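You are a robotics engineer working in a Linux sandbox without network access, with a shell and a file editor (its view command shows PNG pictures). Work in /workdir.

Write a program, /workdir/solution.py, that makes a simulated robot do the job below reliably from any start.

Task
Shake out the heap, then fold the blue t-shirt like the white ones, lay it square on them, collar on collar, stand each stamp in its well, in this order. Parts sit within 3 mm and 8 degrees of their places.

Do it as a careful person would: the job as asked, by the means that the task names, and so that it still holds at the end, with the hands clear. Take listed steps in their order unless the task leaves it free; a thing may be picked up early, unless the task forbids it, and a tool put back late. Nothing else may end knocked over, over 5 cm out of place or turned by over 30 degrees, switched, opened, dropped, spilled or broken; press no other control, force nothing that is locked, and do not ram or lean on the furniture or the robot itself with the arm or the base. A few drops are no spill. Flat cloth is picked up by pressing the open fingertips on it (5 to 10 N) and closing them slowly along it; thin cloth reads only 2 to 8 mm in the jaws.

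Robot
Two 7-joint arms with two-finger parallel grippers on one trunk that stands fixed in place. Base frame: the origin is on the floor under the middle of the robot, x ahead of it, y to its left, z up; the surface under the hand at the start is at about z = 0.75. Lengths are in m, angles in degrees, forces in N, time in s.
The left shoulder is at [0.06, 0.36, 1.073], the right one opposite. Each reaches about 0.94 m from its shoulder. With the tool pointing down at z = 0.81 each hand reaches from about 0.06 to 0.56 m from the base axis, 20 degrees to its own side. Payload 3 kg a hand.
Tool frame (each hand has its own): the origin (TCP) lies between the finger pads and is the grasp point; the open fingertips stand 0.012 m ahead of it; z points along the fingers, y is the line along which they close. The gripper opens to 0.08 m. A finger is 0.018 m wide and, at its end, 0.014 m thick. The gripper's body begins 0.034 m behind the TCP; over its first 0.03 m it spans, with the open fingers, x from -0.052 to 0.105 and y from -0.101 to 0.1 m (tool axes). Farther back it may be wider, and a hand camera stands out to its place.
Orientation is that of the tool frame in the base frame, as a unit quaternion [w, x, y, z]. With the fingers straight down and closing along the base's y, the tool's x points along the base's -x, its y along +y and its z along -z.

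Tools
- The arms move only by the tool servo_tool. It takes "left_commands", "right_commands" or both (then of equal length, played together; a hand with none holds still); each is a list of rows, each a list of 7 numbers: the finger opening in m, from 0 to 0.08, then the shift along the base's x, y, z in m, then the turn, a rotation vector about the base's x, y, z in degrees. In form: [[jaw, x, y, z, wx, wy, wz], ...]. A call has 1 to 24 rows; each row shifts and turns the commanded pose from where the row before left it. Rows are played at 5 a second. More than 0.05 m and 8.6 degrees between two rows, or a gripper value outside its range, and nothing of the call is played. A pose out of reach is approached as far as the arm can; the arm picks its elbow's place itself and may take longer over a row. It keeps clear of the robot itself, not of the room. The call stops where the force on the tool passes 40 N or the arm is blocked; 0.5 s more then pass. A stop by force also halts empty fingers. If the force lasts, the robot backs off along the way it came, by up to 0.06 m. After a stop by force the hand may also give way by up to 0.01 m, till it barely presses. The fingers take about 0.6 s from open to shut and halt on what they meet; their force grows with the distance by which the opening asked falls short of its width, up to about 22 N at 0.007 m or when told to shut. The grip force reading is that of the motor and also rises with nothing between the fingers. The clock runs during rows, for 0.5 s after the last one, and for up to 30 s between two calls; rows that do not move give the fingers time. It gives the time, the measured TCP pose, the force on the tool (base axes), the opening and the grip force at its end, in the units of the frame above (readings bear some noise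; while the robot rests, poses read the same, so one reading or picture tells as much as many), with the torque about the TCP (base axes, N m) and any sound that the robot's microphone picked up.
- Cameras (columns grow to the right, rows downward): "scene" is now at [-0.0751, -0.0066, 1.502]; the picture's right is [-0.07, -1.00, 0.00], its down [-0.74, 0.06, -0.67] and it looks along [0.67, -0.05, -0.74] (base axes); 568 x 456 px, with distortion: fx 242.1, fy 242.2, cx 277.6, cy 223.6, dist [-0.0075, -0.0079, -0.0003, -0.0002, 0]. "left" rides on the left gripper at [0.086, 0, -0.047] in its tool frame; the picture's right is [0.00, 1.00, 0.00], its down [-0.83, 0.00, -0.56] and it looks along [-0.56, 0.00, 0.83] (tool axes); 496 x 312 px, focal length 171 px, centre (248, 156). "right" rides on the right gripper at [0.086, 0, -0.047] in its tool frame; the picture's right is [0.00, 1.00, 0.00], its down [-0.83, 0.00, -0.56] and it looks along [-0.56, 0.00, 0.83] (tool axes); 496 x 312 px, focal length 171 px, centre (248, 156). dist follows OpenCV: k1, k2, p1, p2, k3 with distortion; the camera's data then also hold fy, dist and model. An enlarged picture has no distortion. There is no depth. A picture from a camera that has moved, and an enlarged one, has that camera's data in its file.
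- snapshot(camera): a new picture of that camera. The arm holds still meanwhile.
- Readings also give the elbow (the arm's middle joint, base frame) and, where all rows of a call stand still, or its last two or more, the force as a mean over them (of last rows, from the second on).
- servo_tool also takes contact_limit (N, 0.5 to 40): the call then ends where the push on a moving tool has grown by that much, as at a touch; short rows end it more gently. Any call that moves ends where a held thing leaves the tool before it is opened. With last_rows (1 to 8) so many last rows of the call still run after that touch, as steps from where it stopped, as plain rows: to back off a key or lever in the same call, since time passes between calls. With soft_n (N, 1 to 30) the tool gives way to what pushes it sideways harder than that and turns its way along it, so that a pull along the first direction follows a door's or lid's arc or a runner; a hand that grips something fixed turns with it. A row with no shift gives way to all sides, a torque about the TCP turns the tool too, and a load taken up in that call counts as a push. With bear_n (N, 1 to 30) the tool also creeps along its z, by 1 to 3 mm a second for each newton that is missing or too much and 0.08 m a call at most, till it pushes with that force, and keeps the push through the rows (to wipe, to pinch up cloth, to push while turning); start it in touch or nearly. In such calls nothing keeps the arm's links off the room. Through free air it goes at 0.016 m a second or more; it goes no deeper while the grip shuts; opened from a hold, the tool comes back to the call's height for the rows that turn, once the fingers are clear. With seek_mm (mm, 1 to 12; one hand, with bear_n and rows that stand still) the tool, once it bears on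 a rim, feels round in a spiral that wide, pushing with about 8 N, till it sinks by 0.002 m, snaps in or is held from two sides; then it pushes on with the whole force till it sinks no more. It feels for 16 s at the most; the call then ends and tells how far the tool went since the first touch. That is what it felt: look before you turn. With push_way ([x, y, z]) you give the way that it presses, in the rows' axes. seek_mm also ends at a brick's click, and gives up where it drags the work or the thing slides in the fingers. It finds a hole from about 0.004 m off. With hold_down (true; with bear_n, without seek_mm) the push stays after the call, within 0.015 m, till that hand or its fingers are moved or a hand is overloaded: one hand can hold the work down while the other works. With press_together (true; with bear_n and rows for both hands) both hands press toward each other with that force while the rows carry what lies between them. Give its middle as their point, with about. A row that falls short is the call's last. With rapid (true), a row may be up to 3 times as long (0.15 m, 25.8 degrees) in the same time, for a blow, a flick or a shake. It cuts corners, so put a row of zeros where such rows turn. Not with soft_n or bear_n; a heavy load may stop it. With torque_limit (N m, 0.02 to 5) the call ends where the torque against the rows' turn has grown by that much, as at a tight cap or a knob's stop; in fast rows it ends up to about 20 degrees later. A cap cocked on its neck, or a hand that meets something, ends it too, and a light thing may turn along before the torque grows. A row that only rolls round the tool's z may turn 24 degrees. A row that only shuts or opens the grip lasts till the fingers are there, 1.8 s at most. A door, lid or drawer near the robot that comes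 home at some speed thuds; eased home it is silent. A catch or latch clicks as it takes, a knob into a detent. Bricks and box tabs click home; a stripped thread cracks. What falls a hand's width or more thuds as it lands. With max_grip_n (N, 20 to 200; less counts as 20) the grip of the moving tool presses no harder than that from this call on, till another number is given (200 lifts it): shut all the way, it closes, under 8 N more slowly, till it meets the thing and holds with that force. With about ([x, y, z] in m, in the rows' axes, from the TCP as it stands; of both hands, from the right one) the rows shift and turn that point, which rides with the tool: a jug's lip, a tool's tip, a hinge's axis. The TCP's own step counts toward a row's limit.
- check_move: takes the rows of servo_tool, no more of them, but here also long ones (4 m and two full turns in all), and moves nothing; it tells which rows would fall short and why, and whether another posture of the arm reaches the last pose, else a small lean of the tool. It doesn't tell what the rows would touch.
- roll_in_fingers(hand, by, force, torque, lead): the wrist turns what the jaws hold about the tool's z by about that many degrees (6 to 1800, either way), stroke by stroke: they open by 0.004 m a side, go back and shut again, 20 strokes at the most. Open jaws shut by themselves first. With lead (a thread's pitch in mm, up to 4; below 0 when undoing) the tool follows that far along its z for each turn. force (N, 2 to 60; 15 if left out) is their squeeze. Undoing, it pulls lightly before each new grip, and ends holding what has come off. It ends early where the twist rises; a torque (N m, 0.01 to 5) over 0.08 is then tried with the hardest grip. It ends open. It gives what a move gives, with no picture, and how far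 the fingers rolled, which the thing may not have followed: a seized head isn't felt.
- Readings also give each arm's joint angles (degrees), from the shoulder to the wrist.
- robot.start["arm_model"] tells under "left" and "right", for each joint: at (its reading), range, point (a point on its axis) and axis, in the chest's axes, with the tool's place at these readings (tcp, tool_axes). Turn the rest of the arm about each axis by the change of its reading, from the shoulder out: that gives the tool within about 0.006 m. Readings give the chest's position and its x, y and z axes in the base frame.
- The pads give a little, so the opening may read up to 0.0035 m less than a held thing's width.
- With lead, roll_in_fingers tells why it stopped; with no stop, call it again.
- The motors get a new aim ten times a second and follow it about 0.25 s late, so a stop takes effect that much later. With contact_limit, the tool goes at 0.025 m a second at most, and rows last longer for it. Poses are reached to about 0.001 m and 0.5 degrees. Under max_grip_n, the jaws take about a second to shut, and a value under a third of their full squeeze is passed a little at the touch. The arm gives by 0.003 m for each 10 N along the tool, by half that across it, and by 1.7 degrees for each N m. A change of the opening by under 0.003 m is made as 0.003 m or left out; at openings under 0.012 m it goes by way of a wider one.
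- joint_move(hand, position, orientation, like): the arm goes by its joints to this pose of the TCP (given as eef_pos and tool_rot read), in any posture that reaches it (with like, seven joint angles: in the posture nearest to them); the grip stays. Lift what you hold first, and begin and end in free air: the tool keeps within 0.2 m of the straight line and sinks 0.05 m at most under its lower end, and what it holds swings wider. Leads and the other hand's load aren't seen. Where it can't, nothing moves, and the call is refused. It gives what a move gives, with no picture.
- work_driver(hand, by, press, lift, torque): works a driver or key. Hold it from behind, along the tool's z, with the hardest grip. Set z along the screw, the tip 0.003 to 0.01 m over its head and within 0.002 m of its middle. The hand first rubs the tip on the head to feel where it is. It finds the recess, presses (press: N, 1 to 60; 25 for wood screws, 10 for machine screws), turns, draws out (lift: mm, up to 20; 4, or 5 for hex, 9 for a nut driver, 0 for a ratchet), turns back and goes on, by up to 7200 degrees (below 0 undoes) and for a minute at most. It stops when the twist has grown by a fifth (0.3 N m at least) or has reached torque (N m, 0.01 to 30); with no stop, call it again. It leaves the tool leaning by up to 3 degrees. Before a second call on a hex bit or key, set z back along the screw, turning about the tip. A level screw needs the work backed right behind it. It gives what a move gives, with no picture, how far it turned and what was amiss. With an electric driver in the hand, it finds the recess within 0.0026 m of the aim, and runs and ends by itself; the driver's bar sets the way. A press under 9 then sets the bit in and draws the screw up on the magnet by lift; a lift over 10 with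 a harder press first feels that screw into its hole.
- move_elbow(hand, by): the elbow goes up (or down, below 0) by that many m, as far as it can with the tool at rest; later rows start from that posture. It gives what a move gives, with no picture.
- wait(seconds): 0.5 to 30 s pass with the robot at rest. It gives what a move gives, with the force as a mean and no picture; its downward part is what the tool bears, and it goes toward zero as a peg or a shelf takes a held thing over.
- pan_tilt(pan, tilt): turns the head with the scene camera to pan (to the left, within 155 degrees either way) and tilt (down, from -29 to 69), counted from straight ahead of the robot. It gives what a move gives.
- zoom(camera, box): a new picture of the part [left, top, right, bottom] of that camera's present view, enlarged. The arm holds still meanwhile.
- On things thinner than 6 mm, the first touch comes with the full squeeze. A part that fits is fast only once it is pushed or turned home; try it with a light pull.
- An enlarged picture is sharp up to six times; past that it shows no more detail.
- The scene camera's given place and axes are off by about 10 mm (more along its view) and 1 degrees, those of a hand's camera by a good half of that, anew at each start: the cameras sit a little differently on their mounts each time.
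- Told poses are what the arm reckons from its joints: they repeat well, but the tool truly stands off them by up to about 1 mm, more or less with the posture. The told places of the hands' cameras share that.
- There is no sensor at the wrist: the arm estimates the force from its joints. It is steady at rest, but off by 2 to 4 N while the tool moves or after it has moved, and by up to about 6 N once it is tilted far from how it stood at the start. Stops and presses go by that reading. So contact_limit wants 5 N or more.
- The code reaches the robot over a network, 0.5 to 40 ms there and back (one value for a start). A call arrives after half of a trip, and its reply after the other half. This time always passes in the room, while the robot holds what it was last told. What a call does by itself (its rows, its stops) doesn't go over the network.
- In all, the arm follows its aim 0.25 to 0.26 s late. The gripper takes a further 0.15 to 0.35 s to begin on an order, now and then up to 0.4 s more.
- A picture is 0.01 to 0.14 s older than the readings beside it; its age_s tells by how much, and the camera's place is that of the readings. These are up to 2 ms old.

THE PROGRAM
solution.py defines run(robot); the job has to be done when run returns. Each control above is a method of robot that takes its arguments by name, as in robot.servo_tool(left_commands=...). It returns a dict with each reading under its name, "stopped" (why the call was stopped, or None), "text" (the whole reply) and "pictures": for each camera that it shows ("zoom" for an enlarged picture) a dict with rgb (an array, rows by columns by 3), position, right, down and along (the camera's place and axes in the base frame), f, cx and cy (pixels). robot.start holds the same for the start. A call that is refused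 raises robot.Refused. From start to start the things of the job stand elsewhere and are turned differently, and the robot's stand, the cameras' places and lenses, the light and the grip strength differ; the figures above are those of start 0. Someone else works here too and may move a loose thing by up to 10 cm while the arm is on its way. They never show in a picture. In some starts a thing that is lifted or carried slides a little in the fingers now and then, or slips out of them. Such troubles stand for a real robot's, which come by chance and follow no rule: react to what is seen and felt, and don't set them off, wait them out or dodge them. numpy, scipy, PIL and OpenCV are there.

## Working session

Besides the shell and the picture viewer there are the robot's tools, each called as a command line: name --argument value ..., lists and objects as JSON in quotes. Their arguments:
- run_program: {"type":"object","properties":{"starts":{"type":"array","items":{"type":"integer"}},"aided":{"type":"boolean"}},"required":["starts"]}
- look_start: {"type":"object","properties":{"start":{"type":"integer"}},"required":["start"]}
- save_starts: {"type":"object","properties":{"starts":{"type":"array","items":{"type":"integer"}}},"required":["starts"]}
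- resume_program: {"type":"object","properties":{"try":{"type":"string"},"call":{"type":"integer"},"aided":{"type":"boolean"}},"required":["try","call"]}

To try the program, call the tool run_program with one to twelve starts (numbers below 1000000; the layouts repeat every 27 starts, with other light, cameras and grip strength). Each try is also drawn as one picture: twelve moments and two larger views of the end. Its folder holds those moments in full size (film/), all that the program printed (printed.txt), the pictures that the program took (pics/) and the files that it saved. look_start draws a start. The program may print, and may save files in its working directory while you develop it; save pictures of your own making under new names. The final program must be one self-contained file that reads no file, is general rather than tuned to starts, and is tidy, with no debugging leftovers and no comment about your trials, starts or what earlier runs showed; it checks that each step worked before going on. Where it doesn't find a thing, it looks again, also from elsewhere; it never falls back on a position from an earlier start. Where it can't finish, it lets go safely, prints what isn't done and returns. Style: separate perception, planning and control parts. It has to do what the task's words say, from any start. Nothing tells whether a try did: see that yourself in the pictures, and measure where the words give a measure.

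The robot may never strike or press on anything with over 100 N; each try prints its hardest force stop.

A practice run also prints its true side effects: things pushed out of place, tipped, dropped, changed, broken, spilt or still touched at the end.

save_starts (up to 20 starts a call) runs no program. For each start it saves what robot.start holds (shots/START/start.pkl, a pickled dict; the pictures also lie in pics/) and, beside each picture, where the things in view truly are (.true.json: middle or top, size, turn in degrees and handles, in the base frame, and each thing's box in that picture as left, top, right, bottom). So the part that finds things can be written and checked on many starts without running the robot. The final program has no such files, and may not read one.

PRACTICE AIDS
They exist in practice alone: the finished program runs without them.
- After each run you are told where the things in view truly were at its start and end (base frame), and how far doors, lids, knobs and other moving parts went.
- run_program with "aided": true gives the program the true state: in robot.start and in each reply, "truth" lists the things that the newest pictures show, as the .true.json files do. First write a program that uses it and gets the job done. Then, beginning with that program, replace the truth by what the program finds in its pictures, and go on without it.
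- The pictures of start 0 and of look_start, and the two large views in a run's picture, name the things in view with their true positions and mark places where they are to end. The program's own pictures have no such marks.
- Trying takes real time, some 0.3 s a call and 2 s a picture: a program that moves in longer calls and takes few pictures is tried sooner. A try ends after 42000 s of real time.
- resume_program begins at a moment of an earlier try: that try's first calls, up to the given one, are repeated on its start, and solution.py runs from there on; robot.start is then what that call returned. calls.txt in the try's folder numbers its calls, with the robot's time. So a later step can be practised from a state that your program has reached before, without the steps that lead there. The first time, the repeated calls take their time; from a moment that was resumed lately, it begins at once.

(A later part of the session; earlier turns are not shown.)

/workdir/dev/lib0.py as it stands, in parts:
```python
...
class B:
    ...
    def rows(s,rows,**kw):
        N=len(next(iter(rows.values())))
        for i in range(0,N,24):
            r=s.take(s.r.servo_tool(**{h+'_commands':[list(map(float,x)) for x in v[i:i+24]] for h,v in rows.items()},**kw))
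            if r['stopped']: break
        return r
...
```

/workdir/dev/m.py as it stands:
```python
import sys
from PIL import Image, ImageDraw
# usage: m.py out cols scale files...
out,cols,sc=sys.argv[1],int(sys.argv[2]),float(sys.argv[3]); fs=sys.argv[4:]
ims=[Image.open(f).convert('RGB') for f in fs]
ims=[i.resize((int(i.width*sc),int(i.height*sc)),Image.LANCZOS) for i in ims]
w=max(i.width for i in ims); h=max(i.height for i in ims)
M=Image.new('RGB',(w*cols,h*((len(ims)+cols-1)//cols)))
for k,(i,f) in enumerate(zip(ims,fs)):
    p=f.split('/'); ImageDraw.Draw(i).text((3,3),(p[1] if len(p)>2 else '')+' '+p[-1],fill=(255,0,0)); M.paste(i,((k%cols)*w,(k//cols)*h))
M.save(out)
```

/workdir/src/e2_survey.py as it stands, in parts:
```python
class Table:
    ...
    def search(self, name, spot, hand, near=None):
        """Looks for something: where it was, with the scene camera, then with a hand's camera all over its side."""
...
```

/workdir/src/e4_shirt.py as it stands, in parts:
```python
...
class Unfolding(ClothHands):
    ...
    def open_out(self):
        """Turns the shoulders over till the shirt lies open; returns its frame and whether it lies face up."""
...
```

```bash
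cd /workdir; cat > dev/first.py <<'E'
import sys,glob,re
from PIL import Image, ImageDraw
# usage: first.py out width regex run sids...  one row per run; only the first of consecutive pictures with the same tag
out,w,pat,run=sys.argv[1],int(sys.argv[2]),re.compile(sys.argv[3]),sys.argv[4]; rows=[]
for s in sys.argv[5:]:
    r=[];last=None
    for f in sorted(glob.glob(f'runs/{run}_start{s}/p[0-9]*.png')):
        t=f.split('/')[-1][5:]
        if t!=last and pat.search(t): r.append(f)
        last=t
    rows.append(r)
h=max(int(w*Image.open(f).height/Image.open(f).width) for r in rows for f in r); M=Image.new('RGB',(w*max(map(len,rows)),h*len(rows)))
for j,r in enumerate(rows):
    for i,f in enumerate(r):
        im=Image.open(f).convert('RGB'); im=im.resize((w,int(w*im.height/im.width)),Image.LANCZOS); p=f.split('/')
        ImageDraw.Draw(im).text((2,2),p[-2].split('start')[-1]+' '+p[-1][1:-4],fill=(255,0,0)); M.paste(im,(i*w,j*h))
M.save(out)
E
python dev/first.py v/a.png 290 stretch 013 2 5 14 20 21 24
```

```text
(no output)
```

View /workdir/v/a.png

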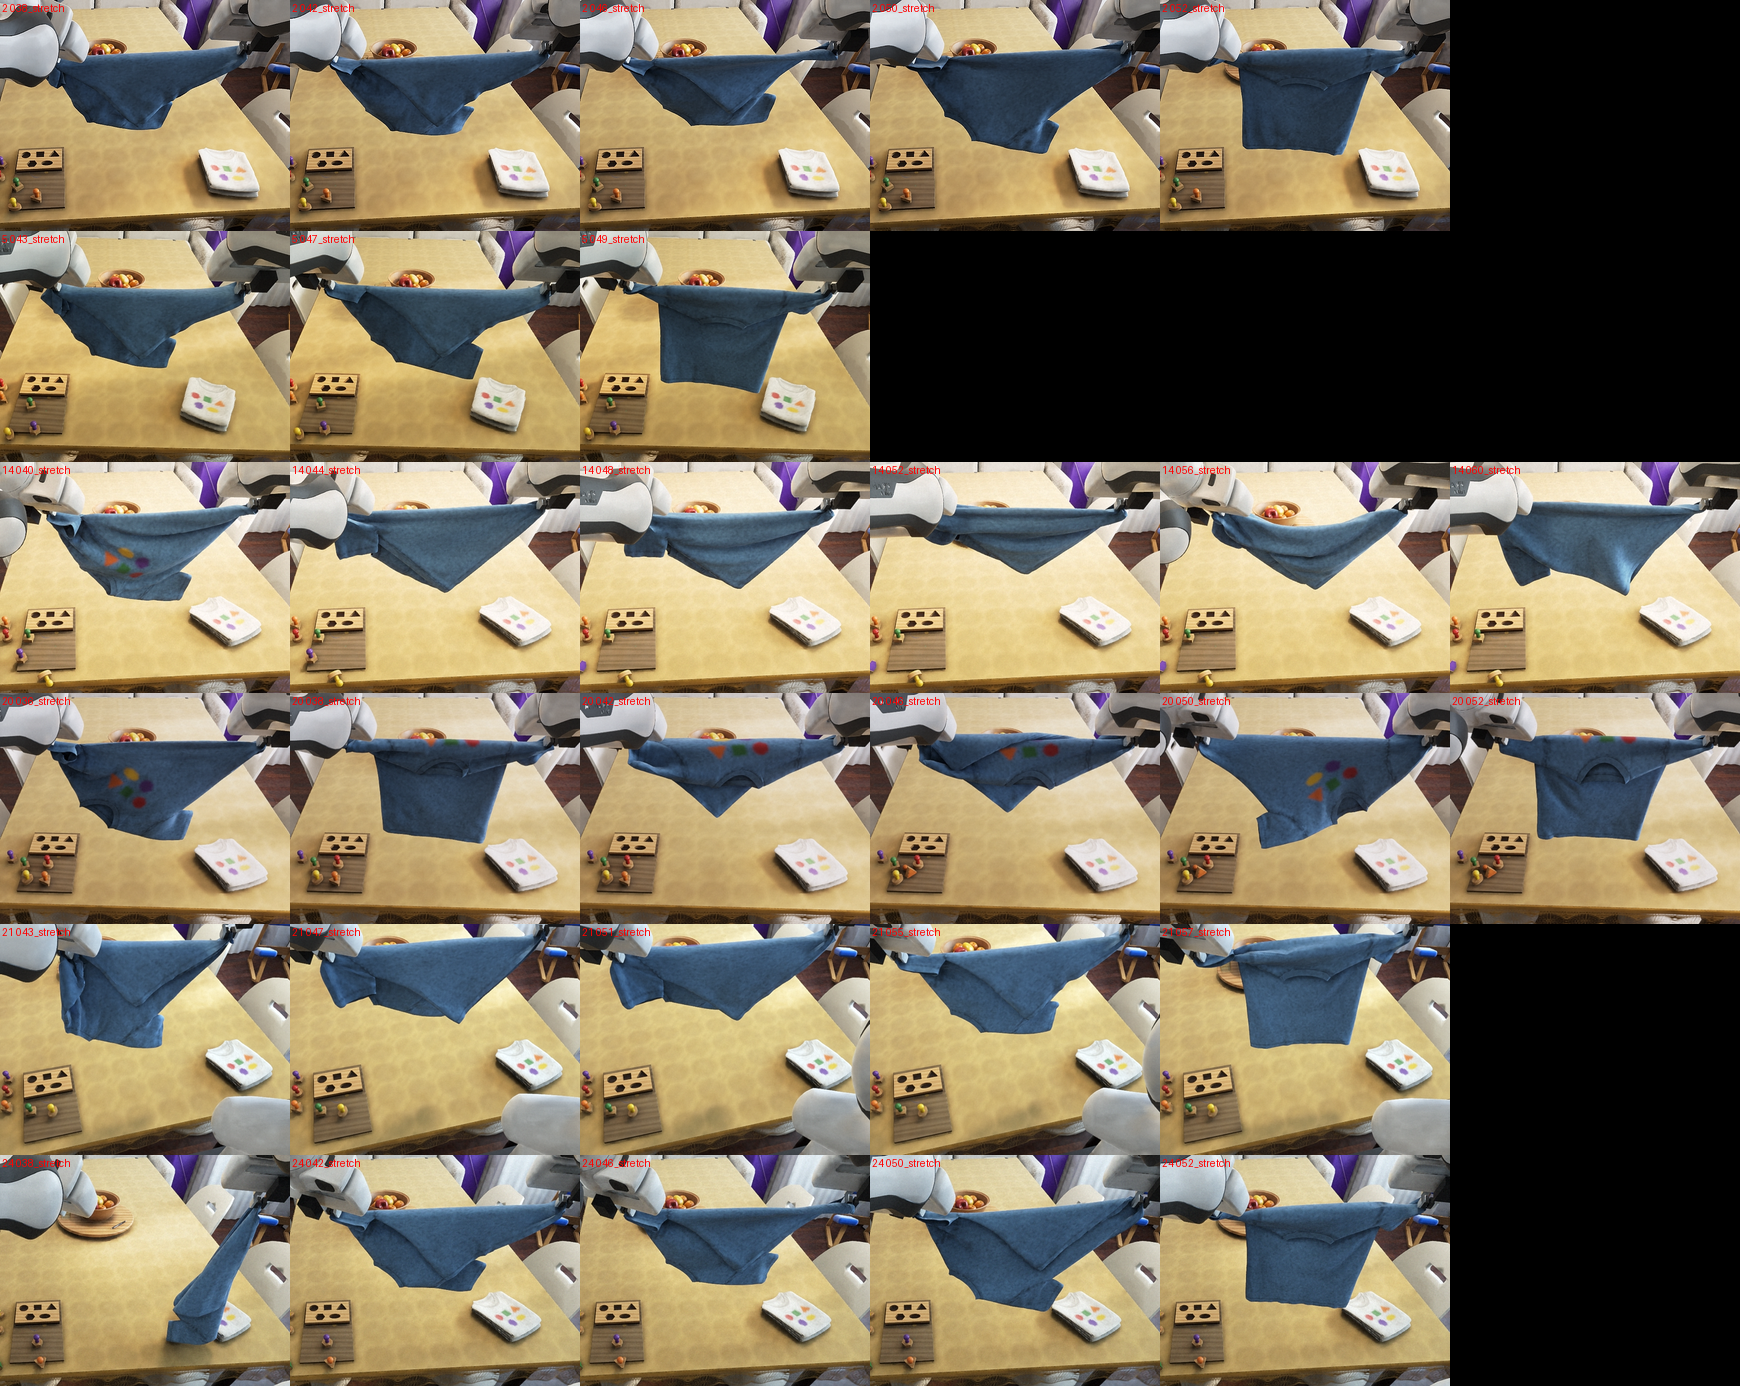

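```bash
cd /workdir; python - <<'E'
import glob,subprocess
fs=[]
for s in (0,2,5,9,10,15,16,24):
    f=sorted(glob.glob(f'runs/013_start{s}/p*open_out.png')); print(s,[x.split('/')[-1][1:4] for x in f])
    fs+= (f+[f[-1]]*4)[:4]
subprocess.run(['python','dev/m.py','v/a.png','4','0.85']+fs)
E
```

```text
0 ['041', '042', '043']
2 ['053', '054', '055']
5 ['050', '051', '052', '053']
9 ['049', '050', '051', '052', '053', '054', '055']
10 ['041', '042', '043', '044']
15 ['039', '040', '041']
16 ['043', '044', '045', '046', '047']
24 ['053', '054', '055', '056']
```

View /workdir/v/a.png

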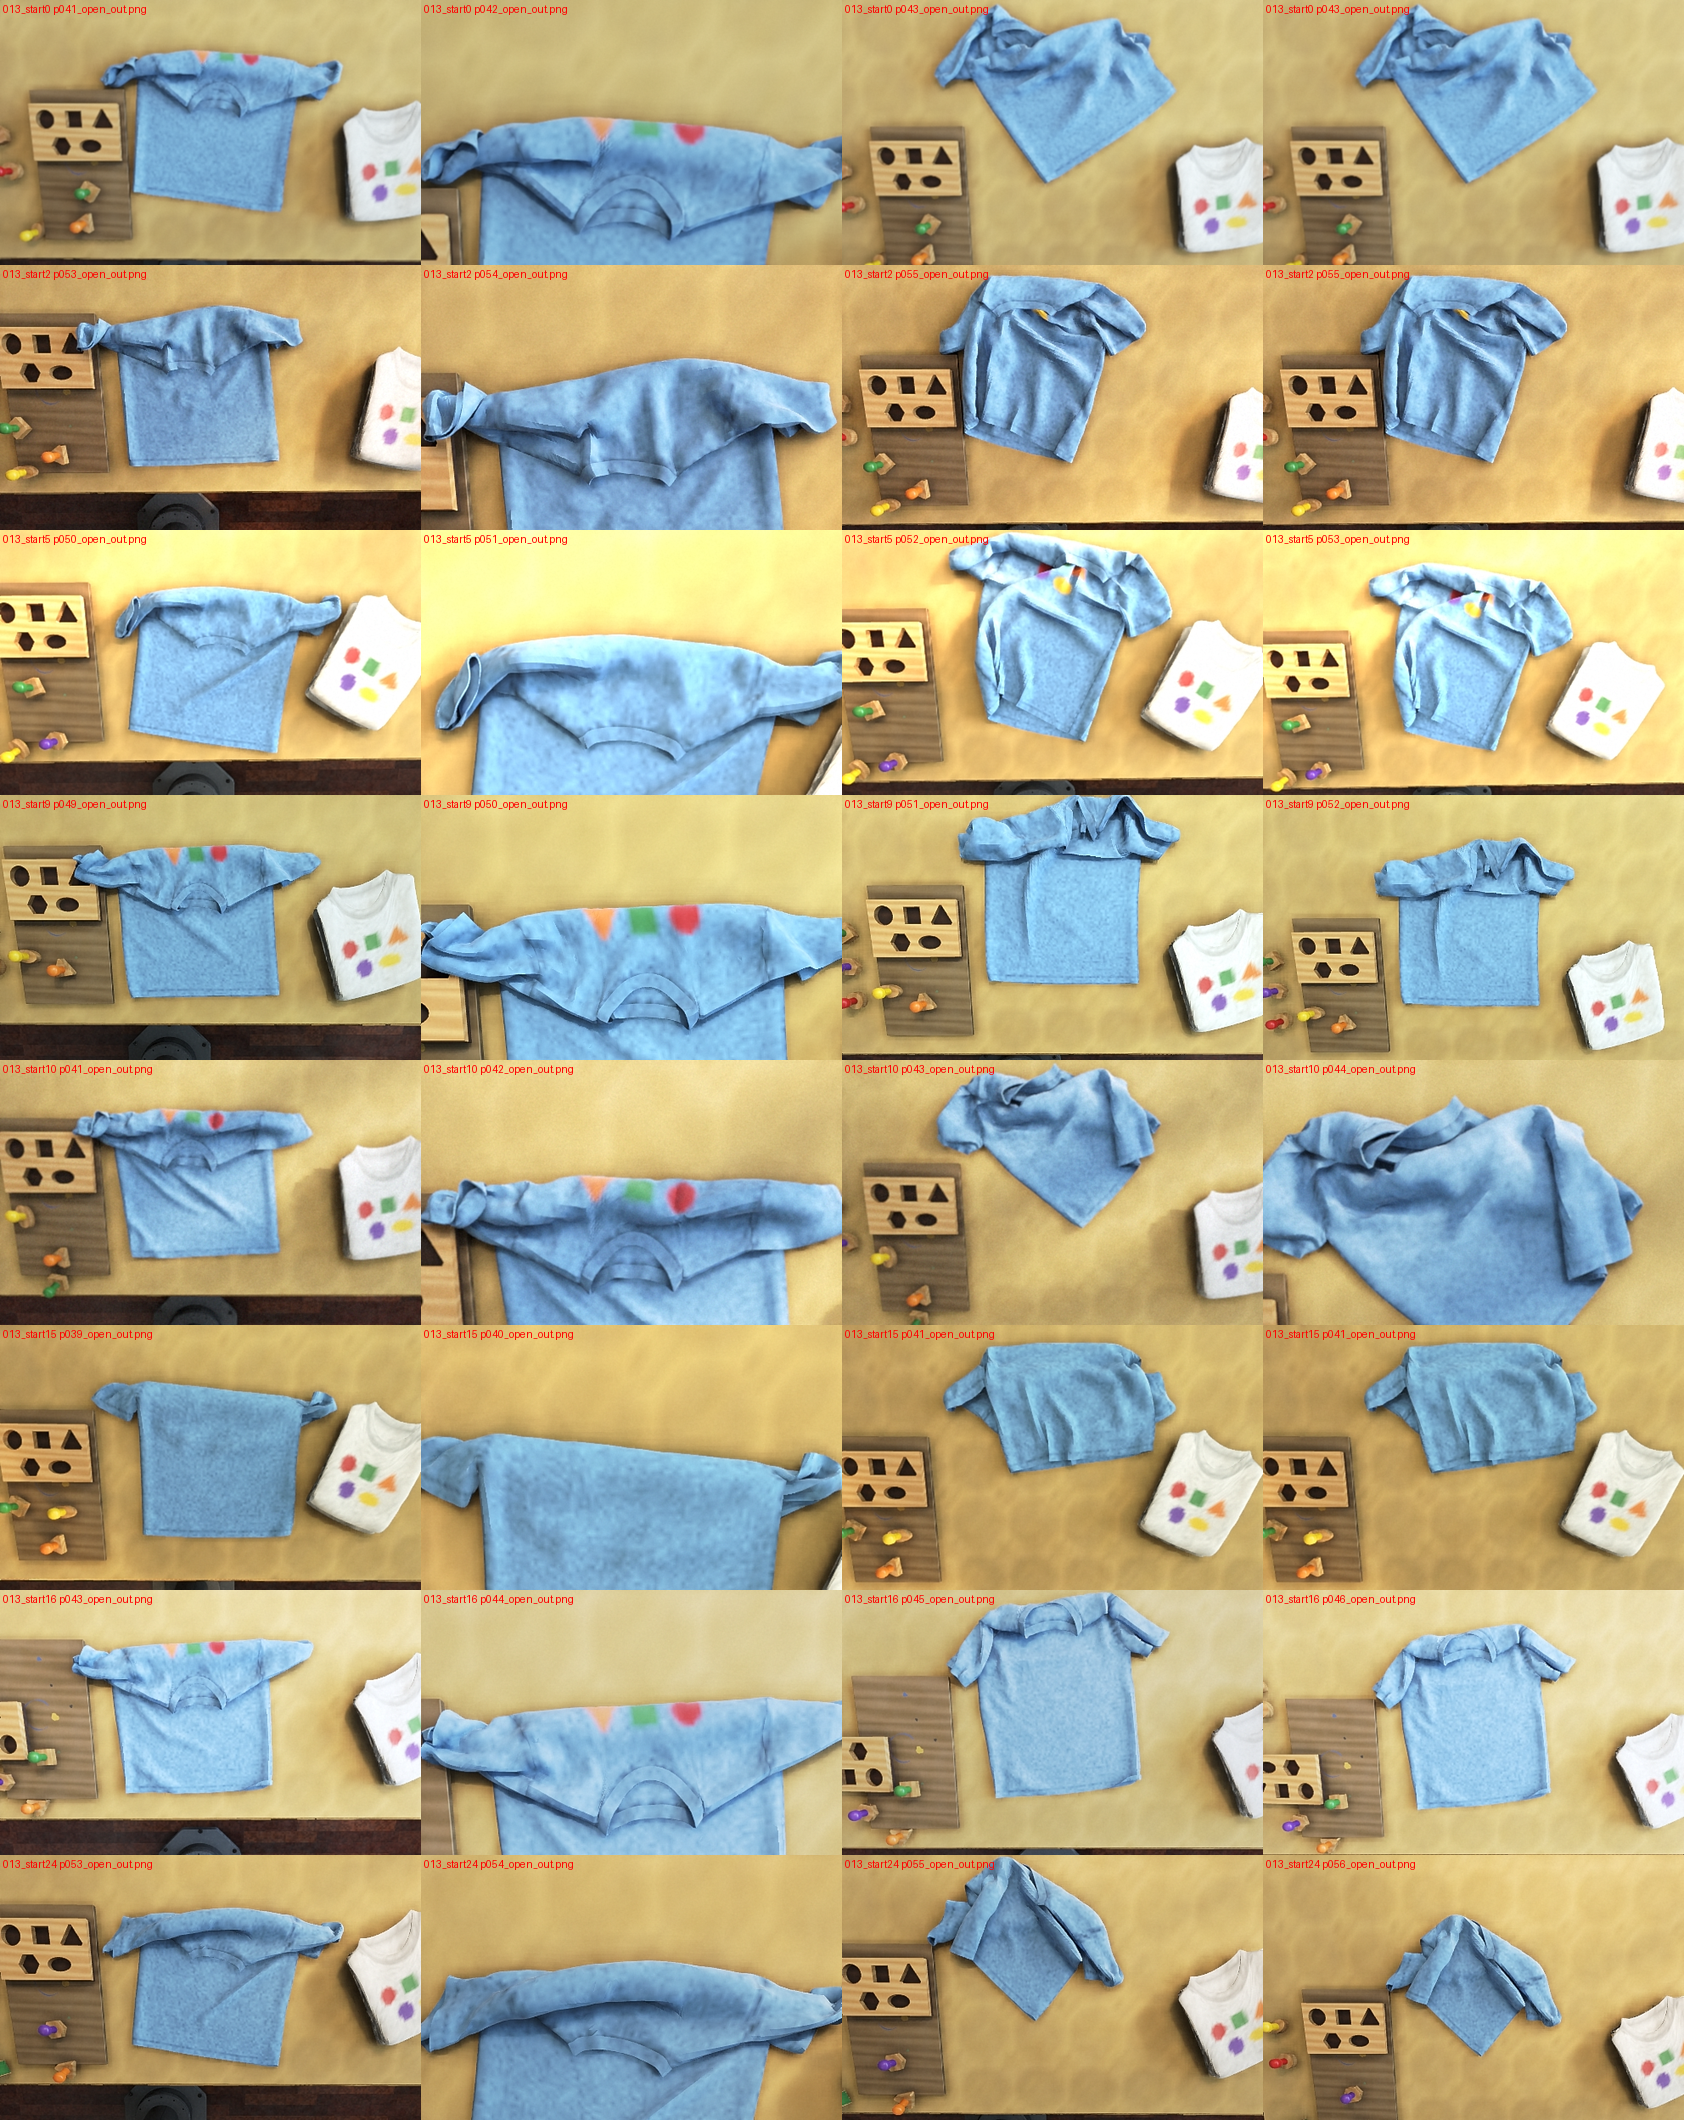

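```bash
cd /workdir
cat src/e1_arms.py dev/devhead.py dev/build.sh; sed -n 1,60p src/e2_survey.py
```

```text
class Trouble(Exception):
    """A step did not go as planned."""


class Arms:
    """Moves the hands along legs. A leg is a dict with the hands' goal poses and, if wanted,
    step (m a row), spin (degrees a row) and rows (the least number of rows)."""

    def __init__(self, robot):
        self.robot, self.state = robot, dict(robot.start)
        self.pose = {}
        for hand in HANDS:
            tool = self.tool(hand)
            self.pose[hand] = Pose(tool.p, wrist_middle(hand, tool.p), jaw=min(0.08, self.width(hand))).fitted(tool.p, tool.R)

    def tool(self, hand):
        w, x, y, z = self.state[hand + "_tool_rot"]
        return Body(self.state[hand + "_eef_pos"], Rotation.from_quat([x, y, z, w]).as_matrix())

    def width(self, hand):
        return self.state[hand + "_width"]

    def force(self, hand):
        return np.array(self.state[hand + "_wrist_force"])

    def call(self, name, **arguments):
        try:
            reply = getattr(self.robot, name)(**arguments)
        except self.robot.Refused as refusal:
            raise Trouble(f"the robot refused {name}: {refusal}") from refusal
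        self.state.update({key: value for key, value in reply.items() if key != "pictures"})
        return reply

    def commands(self, path):
        rows, before = {hand + "_commands": [] for hand in path[0]}, dict(self.pose)
        for poses in path:
            for hand, pose in poses.items():
                step = (pose.jaw, *(pose.p - before[hand].p), *turn_vector(pose.R @ before[hand].R.T))
                rows[hand + "_commands"].append([float(value) for value in step])
            before.update(poses)
        return rows

    def can(self, *legs):
        """Whether the robot expects to follow these legs in full."""
        path = sample_legs(self.pose, [{**leg, "step": 0.5, "spin": 60, "rows": 1} for leg in legs])
        try:
            text = self.call("check_move", **self.commands(path[:24]))["text"]
        except Trouble:
            return False
        if "would fall short" in text: LOG("   check:", text[:200])  #D
        return "would fall short" not in text

    def attempt(self, *legs, **options):
        """Plays the legs; False if the robot was stopped or fell short."""
        path = sample_legs(self.pose, legs)
        while path:
            part, path = path[:24], path[24:]
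            rows = self.commands(part)
            table = np.concatenate(list(rows.values()))
            if np.linalg.norm(table[:, 1:4], axis=1).max() > 0.0499 or np.linalg.norm(table[:, 4:], axis=1).max() > 8.55:
                rows["rapid"] = True
            stopped = self.call("servo_tool", **rows, **options)["stopped"]
            self.pose.update(part[-1])
            tools = {hand: self.tool(hand) for hand in part[-1]}
            short = [hand for hand, tool in tools.items() if np.linalg.norm(tool.p - self.pose[hand].p) > 0.014
                     or np.linalg.norm(turn_vector(tool.R @ self.pose[hand].R.T)) > 5]
            if stopped or short:
                LOG("   !!", short, str(stopped)[:110], [(t.p - self.pose[h].p).round(3) for h, t in tools.items()], TEXT(self.state))  #D
                for hand, tool in tools.items():
                    self.pose[hand] = self.pose[hand].fitted(tool.p, tool.R)
                return False
        return True

    def run(self, *legs, **options):
        if not self.attempt(*legs, **options):
            raise Trouble("a hand could not follow its path")

    def travel(self, still=0, **goals):
        """Brings hands to their goals through free air."""
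        self.run(*travel_legs(self.pose, goals), *[goals] * still)

    def settle(self, hand, goal):
        """Brings the measured pose to the goal more closely than one move does."""
        for _ in range(2):
            tool, aim = self.tool(hand), self.pose[hand]
            miss, twist = goal.p - tool.p, goal.R @ tool.R.T
            if np.linalg.norm(miss * [1, 1, 0.3]) > 0.0005 or np.linalg.norm(turn_vector(twist)) > 0.7:
                self.run({hand: aim.fitted(aim.p + miss, twist @ aim.R), "rows": 2})

    def lift_elbows(self, *hands):
        for hand in hands:
            sag = arm_joints(hand, self.pose[hand])[0][2] - self.state[hand + "_elbow"][2]
            if sag > 0.04:
                self.call("move_elbow", hand=hand, by=float(sag))
                LOG("   elbow", hand, round(sag, 3), STATE(self))  #D

    def let_go(self):
        """Puts down whatever the hands hold, opens them and raises them."""
        for hand in HANDS:
            pose = self.pose[hand]
            if pose.jaw < 0.002 and pose.p[2] > TABLE + 0.07 and self.width(hand) > 0.001:
                self.attempt({hand: pose.but(z=TABLE + 0.12 if pose.p[2] > TABLE + 0.12 else None)})
                self.attempt({hand: self.pose[hand].but(z=TABLE + 0.04)}, contact_limit=6)
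        for hand in HANDS:
            opened = self.pose[hand].but(jaw=max(self.pose[hand].jaw, 0.04))
            self.attempt({hand: opened}, {hand: opened.but(z=max(opened.p[2], TRAVEL_HEIGHT))})

    @contextmanager
    def recovering(self):
        """Frees the hands after a step that went wrong, so that it can be tried again."""
        try:
            yield
        except Trouble as trouble:
            LOG("TROUBLE", trouble)  #D
            self.let_go()

    def park(self, *hands):
        goals = {hand: parking_pose(hand, self.pose[hand]) for hand in hands}
        if goals := {hand: goal for hand, goal in goals.items() if np.linalg.norm(goal.p - self.pose[hand].p) > 0.01}:
            self.travel(**goals)
            self.lift_elbows(*goals)


class Eyes:
    """Takes enlarged pictures of places, with the cameras' measured mounts."""

    def __init__(self, arms):
        self.arms = arms
        self.mounts = {camera: np.zeros(6) for camera in (*HANDS, "scene")}
        self.whole = {camera: View(arms.call("snapshot", camera=camera)["pictures"][camera], camera)
                      for camera in self.mounts}
        self.in_tool = {hand: relative(arms.tool(hand), Body(*self.whole[hand].told)) for hand in HANDS}

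    def see(self, camera, point, size):
        """A view of the given size in metres around a point, from where the camera is."""
        whole = self.whole[camera]
        if camera in HANDS:
            place = combined(self.arms.tool(camera), self.in_tool[camera])
            whole.told = (place.p, place.R)
        whole.remount(self.mounts[camera])
        full = np.array(whole.rgb.shape[1::-1])
        half = full * np.clip(size * whole.scale(point) / full[1], 1 / 6, 1) / 2
        middle = np.clip(whole.pixels(point), half, full - half)
        box = [int(round(value)) for value in (*(middle - half), *(middle + half))]
        picture = self.arms.call("zoom", camera=camera, box=box)["pictures"]["zoom"]
        KEEP(self, camera, picture)  #D
        return View(picture, camera, self.mounts[camera])

    def look(self, hand, point, size, height, side=0.0, az=None, lean=12.0):
        """Brings a hand's camera over a point and takes a view of it."""
        arms, other = self.arms, other_hand(hand)
        wish = Pose(point, arms.pose[hand].az if az is None else az, lean)
        other_arm = arm_balls(other, arms.pose[other])[0] + [0, 0, 0, 0.05]
        for pose in viewing_poses(hand, point, height, side, wish, 1 if az is None else 3, other_arm)[:30:3]:
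            if arms.can(*travel_legs(arms.pose, {hand: pose})):
                arms.travel(still=1, **{hand: pose})
                return self.see(hand, point, size)
        raise Trouble("no view from the hand's camera can be reached")
import time,pickle,sys,traceback
T0=time.time(); KEPT=[0]; TRUTH={}; CLOCK=[0]
def LOG(*a):
    with open('log.txt','a') as f: print(f'{CLOCK[0]:.0f}/{time.time()-T0:.0f}',*a,file=f)
def TEXT(s): return ' '.join(l for l in s.get('text','').split('\n') if not l.startswith(('left_','right_','time','chest','head','stopped')))[:260]
def STATE(A):
    L=A.state; return ' | '.join(f"{h[0]} {np.round(L[h+'_eef_pos'],3).tolist()} w={L[h+'_width']} F={L[h+'_wrist_force']} q={np.round(L[h+'_joint angles']).astype(int).tolist()}" for h in HANDS)
def KEEP(eyes,cam,pic):
    f=sys._getframe(2)
    while f.f_code.co_name in('look','see','<listcomp>','<lambda>','overviews','top_view'): f=f.f_back
    KEPT[0]+=1; st=eyes.arms.state; n=f'p{KEPT[0]:03d}_{f.f_code.co_name}'; CLOCK[0]=st['time_s']
    for t in st.get('truth') or []:
        if t['name']!='folded white t-shirt' or t['centre'][2]>0.77: TRUTH[t['name']]=t
    cv2.imwrite(n+'.png',pic['rgb'][...,::-1])
    pickle.dump(dict(cam=cam,mount=eyes.mounts[cam],pic={k:v for k,v in pic.items() if k!='rgb'},state={k:v for k,v in st.items() if k not in('pictures','text','truth','arm_model')},truth=dict(TRUTH)),open(n+'.pkl','wb'))
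NAME={'red':'round stamp','green':'square stamp','orange':'triangular stamp','purple':'hexagonal stamp','yellow':'oval stamp'}
def TRUE(A,c,b):
    t=TRUTH.get(NAME[c]); return f'p{KEPT[0]} '+(f"true err {((b.world([0,0,.0255])-t['centre'])*1000).round(1)} tilt {t['tilt']}" if t else '')
def NEAR(p):
    t=TRUTH.get('blue t-shirt')
    if not t: return ''
    d=np.linalg.norm(np.array(t['own_corners'])[:,:2]-p[:2],axis=1); return f'corner {d.argmin()} at {d.min()*1000:.0f}'
#!/bin/bash
# build.sh MAINFILE : development build with logging
cd /workdir; for f in src/[a-e]*.py dev/devhead.py "$@"; do cat $f; echo; echo; done > solution.py; python -c "exec(open('solution.py').read())"
class Table:
    """What is where: found by looking, and kept up to date."""

    def __init__(self, arms, eyes):
        self.arms, self.eyes = arms, eyes
        self.holder = self.pile = self.edge = self.board_side = None
        self.stamps, self.seated = {}, set()

    def search(self, name, spot, hand, near=None):
        """Looks for something: where it was, with the scene camera, then with a hand's camera all over its side."""
        if near is not None and (found := spot(self.eyes.look(hand, near, 0.5, 0.34))) is not None:
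            return found
        side = SIDE[hand]
        for x, y in ((0.65, 0.2 if side > 0 else -0.5), (0.6, 0.0 if side > 0 else -0.3)):
            if (found := spot(self.eyes.see("scene", np.array([x, y, TABLE]), 0.55))) is not None:
                return found
        for x, y in product((0.6, 0.75, 0.45), (0.2, 0.4, 0.0) if side > 0 else (-0.5, -0.3, -0.7)):
            with suppress(Trouble):
                if (found := spot(self.eyes.look(hand, np.array([x, y, TABLE]), 0.5, 0.34))) is not None:
                    return found
        raise Trouble(f"the {name} was not found")

    def measure_mount(self, hand, marks, body, sight):
        """Views a marked body from several sides and works out how the hand's camera sits; returns the body."""
        level, ahead, sign = body.p[2], heading(body.p - SHOULDER[hand]), SIDE[hand]
        for _ in range(3):
            sightings = []
            for az, lean, height, side in ((260, 12, 0.26, -20), (180, -8, 0.2, 28), (95, 0, 0.2, -28), (85, 36, 0.18, 25),
                                           (15, 36, 0.2, -10)):
                view = self.eyes.look(hand, body.p, 0.3, height, sign * side, ahead + sign * az, lean)
                if (seen := sight(view)) is not None:
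                    body = seen[0]
                    sightings.append((view, seen[1]))
            if len(sightings) >= 4:
                mount, body, miss = calibrate(on_floor(marks), body, level, sightings)
                LOG("mount", hand, len(sightings), (mount[:3] * 1000).round(1), mount[3:].round(2), body.p.round(4), turn_vector(body.R).round(1), round(miss, 2))  #D
                if miss < 2.5:
                    self.eyes.mounts[hand] = mount
                    return body
        raise Trouble(f"the {hand} camera could not be calibrated")

    def survey(self):
        def wells(view):
            if (rough := spot_holder(view)) is not None:
                holder, share = fit_holder([view], rough)
                return (holder, view.pixels(holder.world(on_floor(WELLS)))) if share > 0.6 else None

        self.arms.park(*HANDS)
        self.pile = self.measure_mount("right", PRINT, self.search("white pile", spot_pile, "right")[0], spot_pile)
        self.pile = Body(at_height(self.pile.p, PILE_TOP), turn(heading(self.pile.R[:, 0]) * UP))
        self.arms.park("right")
        self.holder = self.measure_mount("left", WELLS, self.search("stamp holder", spot_holder, "left"), wells)
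        for back in (0.18, 0.26, 0.12):
            view = self.eyes.look("left", at_height(self.holder.p - [back, 0.08, 0], TABLE), 1.0, 0.36, az=160)
            self.edge = find_table_edge(view, self.holder.p[1] + np.linspace(-0.25, 0.1, 30))
            if self.edge is not None:
                self.board_side = find_board_side(view, self.holder)
                LOG("edge", self.edge, "board", self.board_side)  #D
                return
        raise Trouble("the table's edge was not found")
```

```bash
cd /workdir; sed -n 60,127p src/e2_survey.py; cat src/a_geom.py | sed -n 1,83p; cat dev/off.py
```

```text
        raise Trouble("the table's edge was not found")

    def find_pile(self):
        self.pile = self.search("white pile", spot_pile, "right", self.pile.p)[0]

    def check_holder(self):
        """Measures the holder's pose anew and sees which stamps stand in their wells."""
        for again in range(3):
            if again:
                self.holder = self.search("stamp holder", lambda view: spot_holder(view, self.seated), "left", self.holder.p)
            views = [self.eyes.look("left", self.holder.p, 0.22, 0.21, side) for side in (-18, 18)]
            standing = [well_poses(colour, self.holder, -WELL_DEPTH)[0] for colour in self.seated]
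            holder, share = fit_holder(views, self.holder, standing)
            LOG("  holder", holder.p.round(4), turn_vector(holder.R).round(1), round(share, 2))  #D
            if share > 0.55:
                break
        else:
            raise Trouble("the stamp holder could not be measured")
        self.holder = holder
        for colour in sorted(self.seated):
            self.stamps[colour] = well_poses(colour, holder, -WELL_DEPTH)[0]
            stamp, share = refit_stamp(colour, views, self.stamps[colour], holder)
            LOG("    seated?", colour, round(share, 2), ((relative(holder, stamp).p - at_height(WELLS[colour], 0)) * 1000).round(1), round(relative(holder, stamp).tilt))  #D
            if share < 0.6 or not is_seated(colour, stamp, holder):
                self.seated.remove(colour)

    def inspect_stamp(self, colour, near):
        """The stamp's pose from close views around a place, or None."""
        for az in (None, 20):
            views = [self.eyes.look("left", near, 0.15, 0.19, side, az) for side in (-24, 24)]
            heads = find_knobs(colour, views, near, 0.12)
            if not heads:
                return None
            stamp, share = fit_stamp(colour, views, heads, self.holder)
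            LOG("  inspect", colour, stamp.p.round(4), round(stamp.tilt), round(share, 2), TRUE(self.arms, colour, stamp))  #D
            if share > 0.52:
                return stamp
            near = at_height(heads[0], TABLE + 0.025)
        return None

    def overviews(self, middle):
        return [self.eyes.look("left", at_height(middle, TABLE), 0.45, 0.34, side, az=90) for side in (-16, 16)]

    def find_stamp(self, colour, views=None):
        """Looks for a stamp where it was last, then in overviews of ever more of the table."""
        last = self.stamps.get(colour)
        stamp = last and self.inspect_stamp(colour, last.world(HEAD / 2))
        board = np.array([self.edge + 0.16, self.board_side + 0.09, TABLE])
        middles = [last.p] if last else [board]
        middles += [board + [x, y, 0] for x, y in product((0, 0.2), (0, -0.2, 0.2))]
        while stamp is None and middles:
            middle = middles.pop(0)
            with suppress(Trouble):
                views = views or self.overviews(middle)
                heads = find_knobs(colour, views, middle, 0.32)
                for head in heads[:1] + [head for head in heads if np.linalg.norm(head - heads[0]) > 0.07]:
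                    stamp = stamp or self.inspect_stamp(colour, at_height(head, TABLE + 0.025))
            views = None
        if stamp is None:
            self.stamps.pop(colour, None)
            raise Trouble(f"the {colour} stamp was not found")
        self.stamps[colour] = stamp
        return stamp

    def obstacles(self, but=None):
        pile = np.c_[pile_outline(self.pile) - 0.015 * UP, np.full(len(pile_outline(self.pile)), 0.015)]
        return np.vstack([stamp_balls(stamp for colour, stamp in self.stamps.items() if colour != but),
                          holder_balls(self.holder), pile])
from contextlib import contextmanager, suppress
from dataclasses import dataclass
from functools import cached_property
from itertools import permutations, product

import cv2
import numpy as np
from numpy.polynomial import Polynomial
from scipy import ndimage
from scipy.optimize import least_squares
from scipy.spatial.distance import cdist
from scipy.spatial.transform import Rotation
from scipy.stats import theilslopes

HANDS = ("left", "right")
SIDE = {"left": 1, "right": -1}
SHOULDER = {"left": np.array([0.06, 0.36, 1.073]), "right": np.array([0.06, -0.36, 1.073])}
CAMERA_IN_TOOL = np.array([0.086, 0.0, -0.047])
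CAMERA_AXES = np.array([[0.0, 1.0, 0.0], [-0.829, 0.0, -0.559], [-0.559, 0.0, 0.829]]).T
UP = np.array([0.0, 0.0, 1.0])
TABLE = 0.75


def unit(v):
    v = np.asarray(v, float)
    return v / np.maximum(np.linalg.norm(v, axis=-1, keepdims=True), 1e-12)


def turn(vector):
    """Rotation matrix of a rotation vector in degrees."""
    return Rotation.from_rotvec(np.radians(vector)).as_matrix()


def turn_vector(matrix):
    return np.degrees(Rotation.from_matrix(matrix).as_rotvec())


def heading(v):
    return float(np.degrees(np.arctan2(v[1], v[0])))


def direction(angle):
    return np.array([np.cos(np.radians(angle)), np.sin(np.radians(angle))])


def wrap(angle, period=360.0):
    return (angle + period / 2) % period - period / 2


def at_height(point, z):
    return np.array([point[0], point[1], z], float)


class Pose:
    """A hand's pose: az is the heading of its camera's side, lean raises that side, roll tips it sideways.

    With arrays in its fields it stands for many poses at once."""

    def __init__(self, p, az, lean=0.0, roll=0.0, jaw=0.08):
        self.p, self.az, self.lean, self.roll, self.jaw = np.array(p, float), az, lean, roll, jaw

    @property
    def R(self):
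        angles = np.stack(np.broadcast_arrays(self.az, self.roll, -self.lean), axis=-1)
        axes = Rotation.from_euler("ZXY", angles.reshape(-1, 3), degrees=True).as_matrix() * [1, -1, -1]
        return axes.reshape(angles.shape + (3,))

    def but(self, z=None, by=(0, 0, 0), **changes):
        pose = Pose(**{**vars(self), **changes})
        pose.p += by
        if z is not None:
            pose.p[2] = z
        return pose

    def toward(self, other, s):
        mix = lambda a, b: a + (b - a) * s
        return Pose(mix(self.p, other.p), mix(self.az, other.az), mix(self.lean, other.lean),
                    mix(self.roll, other.roll), other.jaw)

    def fitted(self, p, R):
        """The pose at p with orientation R, its heading counted on from this one's."""
        az, roll, lean = Rotation.from_matrix(R * [1, -1, -1]).as_euler("ZXY", degrees=True)
        return Pose(p, self.az + wrap(az - self.az), -lean, roll, self.jaw)
import pickle,glob,sys,os,re
os.chdir('/workdir')
for f in sorted(glob.glob('src/[a-d]*.py')): exec(compile(open(f).read(),f,'exec'))
RUNS=[f'runs/005_start{i}' for i in (14,9,2,15,16,21,0,17,22,7,10,23)]
def load(run,tag,k=0):
    f=sorted(glob.glob(f'{run}/p[0-9][0-9][0-9]_{tag}.png'))[k]; return loadf(f)
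def loadf(f):
    d=pickle.load(open(f[:-4]+'.pkl','rb')); v=View({**d['pic'],'rgb':cv2.imread(f)[...,::-1].copy()},d['cam']); v.truth=d.get('truth'); v.state=d.get('state'); v.file=f
    if 'mount' in d: v.remount(d['mount'])
    return v
np.set_printoptions(precision=4,suppress=True,linewidth=200)
NAME={'red':'round stamp','green':'square stamp','orange':'triangular stamp','purple':'hexagonal stamp','yellow':'oval stamp'}
def draw(v,P,crop=None,size=200):
    im=v.rgb[...,::-1].copy(); px=v.pixels(P)
    if crop is not None:
        c=v.pixels(crop[0]); h=crop[1]*v.scale(crop[0])/2; k=size/2/h; Mx=np.array([[k,0,size/2-k*c[0]],[0,k,size/2-k*c[1]]]); im=cv2.warpAffine(im,Mx,(size,size),flags=cv2.INTER_CUBIC); px=px*k+Mx[:,2]
    for p in px: cv2.circle(im,tuple(np.round(p*8).astype(int).clip(-30000,30000).tolist()),6,(255,255,0),-1,cv2.LINE_AA,3)
    return im
def sheet(ims,cols,out='v/a.png'):
    ims=list(ims)+[ims[0]*0]*(-len(ims)%cols); cv2.imwrite(out,np.vstack([np.hstack(ims[i:i+cols]) for i in range(0,len(ims),cols)]))
LOG=print
def topdown(v,c,half,size=300,z=0.755):
    g=np.linspace(half,-half,size); P=np.stack(np.broadcast_arrays(c[0]+g[:,None],c[1]+g[None],z),-1); k=size/2/half
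    im=(sample(v.rgb,v.pixels(P))*v.clear(v.pixels(P))[...,None]).astype(np.uint8)[...,::-1].copy()
    return im,lambda p:(int(round((half-p[1]+c[1])*k)),int(round((half-p[0]+c[0])*k)))
```

```bash
cd /workdir; cat src/d1_reach.py; head -3 runs/013_start9/calls.txt | cut -c1-200; for s in 9 25 16; do grep -m1 'open \[' runs/013_start$s/log.txt | cut -c1-30;  done; awk '{print substr($0,1,110)}' runs/013_start9/calls.txt | sed -n '205,222p'
```

```text
TRAVEL_HEIGHT = TABLE + 0.11
HAND_BALLS = np.array([[0, y, -0.067, 0.034] for y in (-0.072, -0.036, 0, 0.036, 0.072)]
                      + [[0.086, 0, -0.052, 0.026], [0.055, 0, -0.07, 0.022], [0, 0, -0.012, 0.024]]
                      + [[0, 0, z, 0.048] for z in (-0.125, -0.18, -0.245)])
ARM_BALLS = np.array([[s, 0, 0.055] for s in (0, 0.25, 0.5, 0.75, 1)] + [[s, 0.085, 0.045] for s in (0, 0.2, 0.4)])


def other_hand(hand):
    return HANDS[hand == "left"]


def arm_joints(hand, pose):
    """Elbow (held high) and wrist of an arm in this pose, and the level direction toward its inner side."""
    shoulder, pointing = SHOULDER[hand], pose.R[..., 2]
    flange = pose.p - 0.207 * pointing
    side = unit(np.cross(UP, flange - shoulder))
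    wrist = flange + 0.088 * unit(np.cross(side, pointing))
    span = np.linalg.norm(wrist - shoulder, axis=-1, keepdims=True)
    line = (wrist - shoulder) / span
    along = np.clip((0.3266 ** 2 - 0.3928 ** 2 + span ** 2) / (2 * span), -0.326, 0.326)
    elbow = shoulder + along * line + np.sqrt(0.3266 ** 2 - along ** 2) * unit(UP - line * line[..., 2:])
    return elbow, wrist, -SIDE[hand] * side


def balls_at(middles, radii):
    return np.concatenate([middles, np.broadcast_to(radii, middles.shape[:-1])[..., None]], axis=-1)


def tool_balls(pose, balls):
    return balls_at(pose.p[..., None, :] + balls[:, :3] @ pose.R.swapaxes(-1, -2), balls[:, 3])


def arm_balls(hand, pose):
    """Balls (x, y, z, radius) that cover hand and forearm, and the reach that the arm has to spare."""
    elbow, wrist, inward = (point[..., None, :] for point in arm_joints(hand, pose))
    forearm = balls_at(wrist + (elbow - wrist) * ARM_BALLS[:, :1] + inward * ARM_BALLS[:, 1:2], ARM_BALLS[:, 2])
    return (np.concatenate([tool_balls(pose, HAND_BALLS), forearm], axis=-2),
            0.715 - np.linalg.norm(wrist[..., 0, :] - SHOULDER[hand], axis=-1))


def ball_gap(balls, others):
    """The smallest gap between each set of balls and one set of others."""
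    gaps = (cdist(balls.reshape(-1, 4)[:, :3], others[:, :3]) - others[:, 3]).min(axis=1)
    return (gaps.reshape(balls.shape[:-1]) - balls[..., 3]).min(axis=-1)


def wrist_middle(hand, point):
    """The hand's heading at which its wrist is halfway between the stops."""
    line = point - SHOULDER[hand]
    return np.degrees(np.arctan2(line[..., 1], line[..., 0])) + 135 * SIDE[hand]


def wrist_room(hand, pose):
    """Degrees that the wrist can still roll before its stop."""
    return 164 - abs(pose.az - wrist_middle(hand, pose.p))


def pose_cost(hand, pose, obstacles=None):
    """How awkward a pose is: near the end of the reach or of the wrist's roll, tilted, or close to obstacles."""
    balls, spare = arm_balls(hand, pose)
    cost = ((pose.lean / 40) ** 2 + (pose.roll / 20) ** 2 + np.maximum(0, 10 - wrist_room(hand, pose)) / 12
            + np.maximum(0, 0.015 - spare) * 200 + np.maximum(0, spare - 0.44) * 30)
    if obstacles is not None:
        fingers = np.array([[0, s * (pose.jaw / 2 + 0.008), z, 0.012] for s in (-1, 1) for z in (0.002, -0.015)])
        cost += np.maximum(0, 0.006 - ball_gap(np.concatenate([balls, tool_balls(pose, fingers)], axis=-2), obstacles)) * 500
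    return cost


def viewing_poses(hand, point, height, side, wish, firmness, obstacles):
    """Poses, best first, from which the hand's camera sees a point clear of the fingers, side degrees off its middle."""
    options = []
    for az, lean in product(np.round(wish.az / 15) * 15 + np.arange(-360, 361, 15), (12, 0, -8, 24, 36)):
        R = Pose(point, az, lean).R
        sight = R @ CAMERA_AXES @ [np.tan(np.radians(side)), -0.3, 1.0]
        pose = Pose(point + sight * height / sight[2] - R @ CAMERA_IN_TOOL, az, lean)
        if wrist_room(hand, pose) > -5:
            unwished = abs(lean - wish.lean) / 30 + abs(az - wish.az) / 150
            options.append((pose_cost(hand, pose, obstacles) + firmness * unwished, pose))
    return [pose for _, pose in sorted(options, key=lambda option: option[0])]


def sample_legs(start, legs):
    """The hands' poses, row by row, along legs."""
    hands = [hand for hand in HANDS if any(hand in leg for leg in legs)]
    now, path = dict(start), []
    for leg in legs:
        step, count = leg.get("step", 0.048), leg.get("rows", 1)
        spin = leg.get("spin", 8.0 if step <= 0.05 else 15.0)
        for hand in hands:
            a, b = now[hand], leg.get(hand, now[hand])
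            angle = np.hypot(b.az - a.az, b.lean - a.lean) + abs(b.roll - a.roll)
            count = int(max(count, np.ceil(np.linalg.norm(b.p - a.p) / step - 1e-6), np.ceil(angle / spin)))
        path += [{hand: now[hand].toward(leg.get(hand, now[hand]), (i + 1) / count) for hand in hands}
                 for i in range(count)]
        now.update(path[-1])
    return path


def gap_along(start, legs):
    """The smallest gap between the arms along legs."""
    path = sample_legs(start, [{**leg, "step": 0.06, "spin": 20} for leg in legs])
    return min(ball_gap(*[arm_balls(hand, {**start, **poses}[hand])[0] for hand in HANDS]) for poses in path)


def travel_legs(start, goals):
    """Legs up, across and down to the goals; two hands go together, or in turn where that keeps them farther apart."""
    def high(pose):
        return pose.but(z=max(pose.p[2], TRAVEL_HEIGHT))

    rise = {hand: high(start[hand]) for hand in goals if start[hand].p[2] < TRAVEL_HEIGHT - 0.015}
    across = {hand: high(goal) for hand, goal in goals.items()}
    down = {hand: goal for hand, goal in goals.items() if goal.p[2] < TRAVEL_HEIGHT}
    ways = [[across]]
    if len(goals) == 2 and gap_along({**start, **rise}, ways[0]) < 0.045:
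        ways += [[{hand: across[hand]} for hand in order] for order in permutations(HANDS)]
        ways.sort(key=lambda way: -round(gap_along({**start, **rise}, way), 2))
    return [{**leg, "step": 0.035 if leg is down else 0.09} for leg in [rise, *ways[0], down] if leg]


def parking_pose(hand, present):
    """A pose out of the way of the other arm and of the scene camera."""
    if hand == "left":
        return Pose([0.45, 0.48, 1.08], np.clip(present.az, 5, 200), 10)
    return Pose([0.42, -0.58, 1.08], np.clip(present.az, -200, -20), 10)
1 0.0 s snapshot
2 0.1 s snapshot
3 0.1 s snapshot
205/3617   open [ 0.492 -0.21 
142/3612   open [ 0.385 -0.232
161/3562   open [ 0.535 -0.04 
205 231.8 s servo_tool
206 238.9 s servo_tool
207 240.3 s servo_tool
208 242.2 s servo_tool
209 243.3 s servo_tool
210 244.1 s servo_tool
211 244.8 s servo_tool
212 248.1 s servo_tool
213 250.5 s servo_tool
214 250.5 s check_move
215 252.7 s servo_tool
216 252.8 s zoom
217 252.9 s zoom
218 254.4 s servo_tool
219 255.4 s servo_tool
220 257.9 s servo_tool
221 257.9 s check_move
222 259.9 s servo_tool
```

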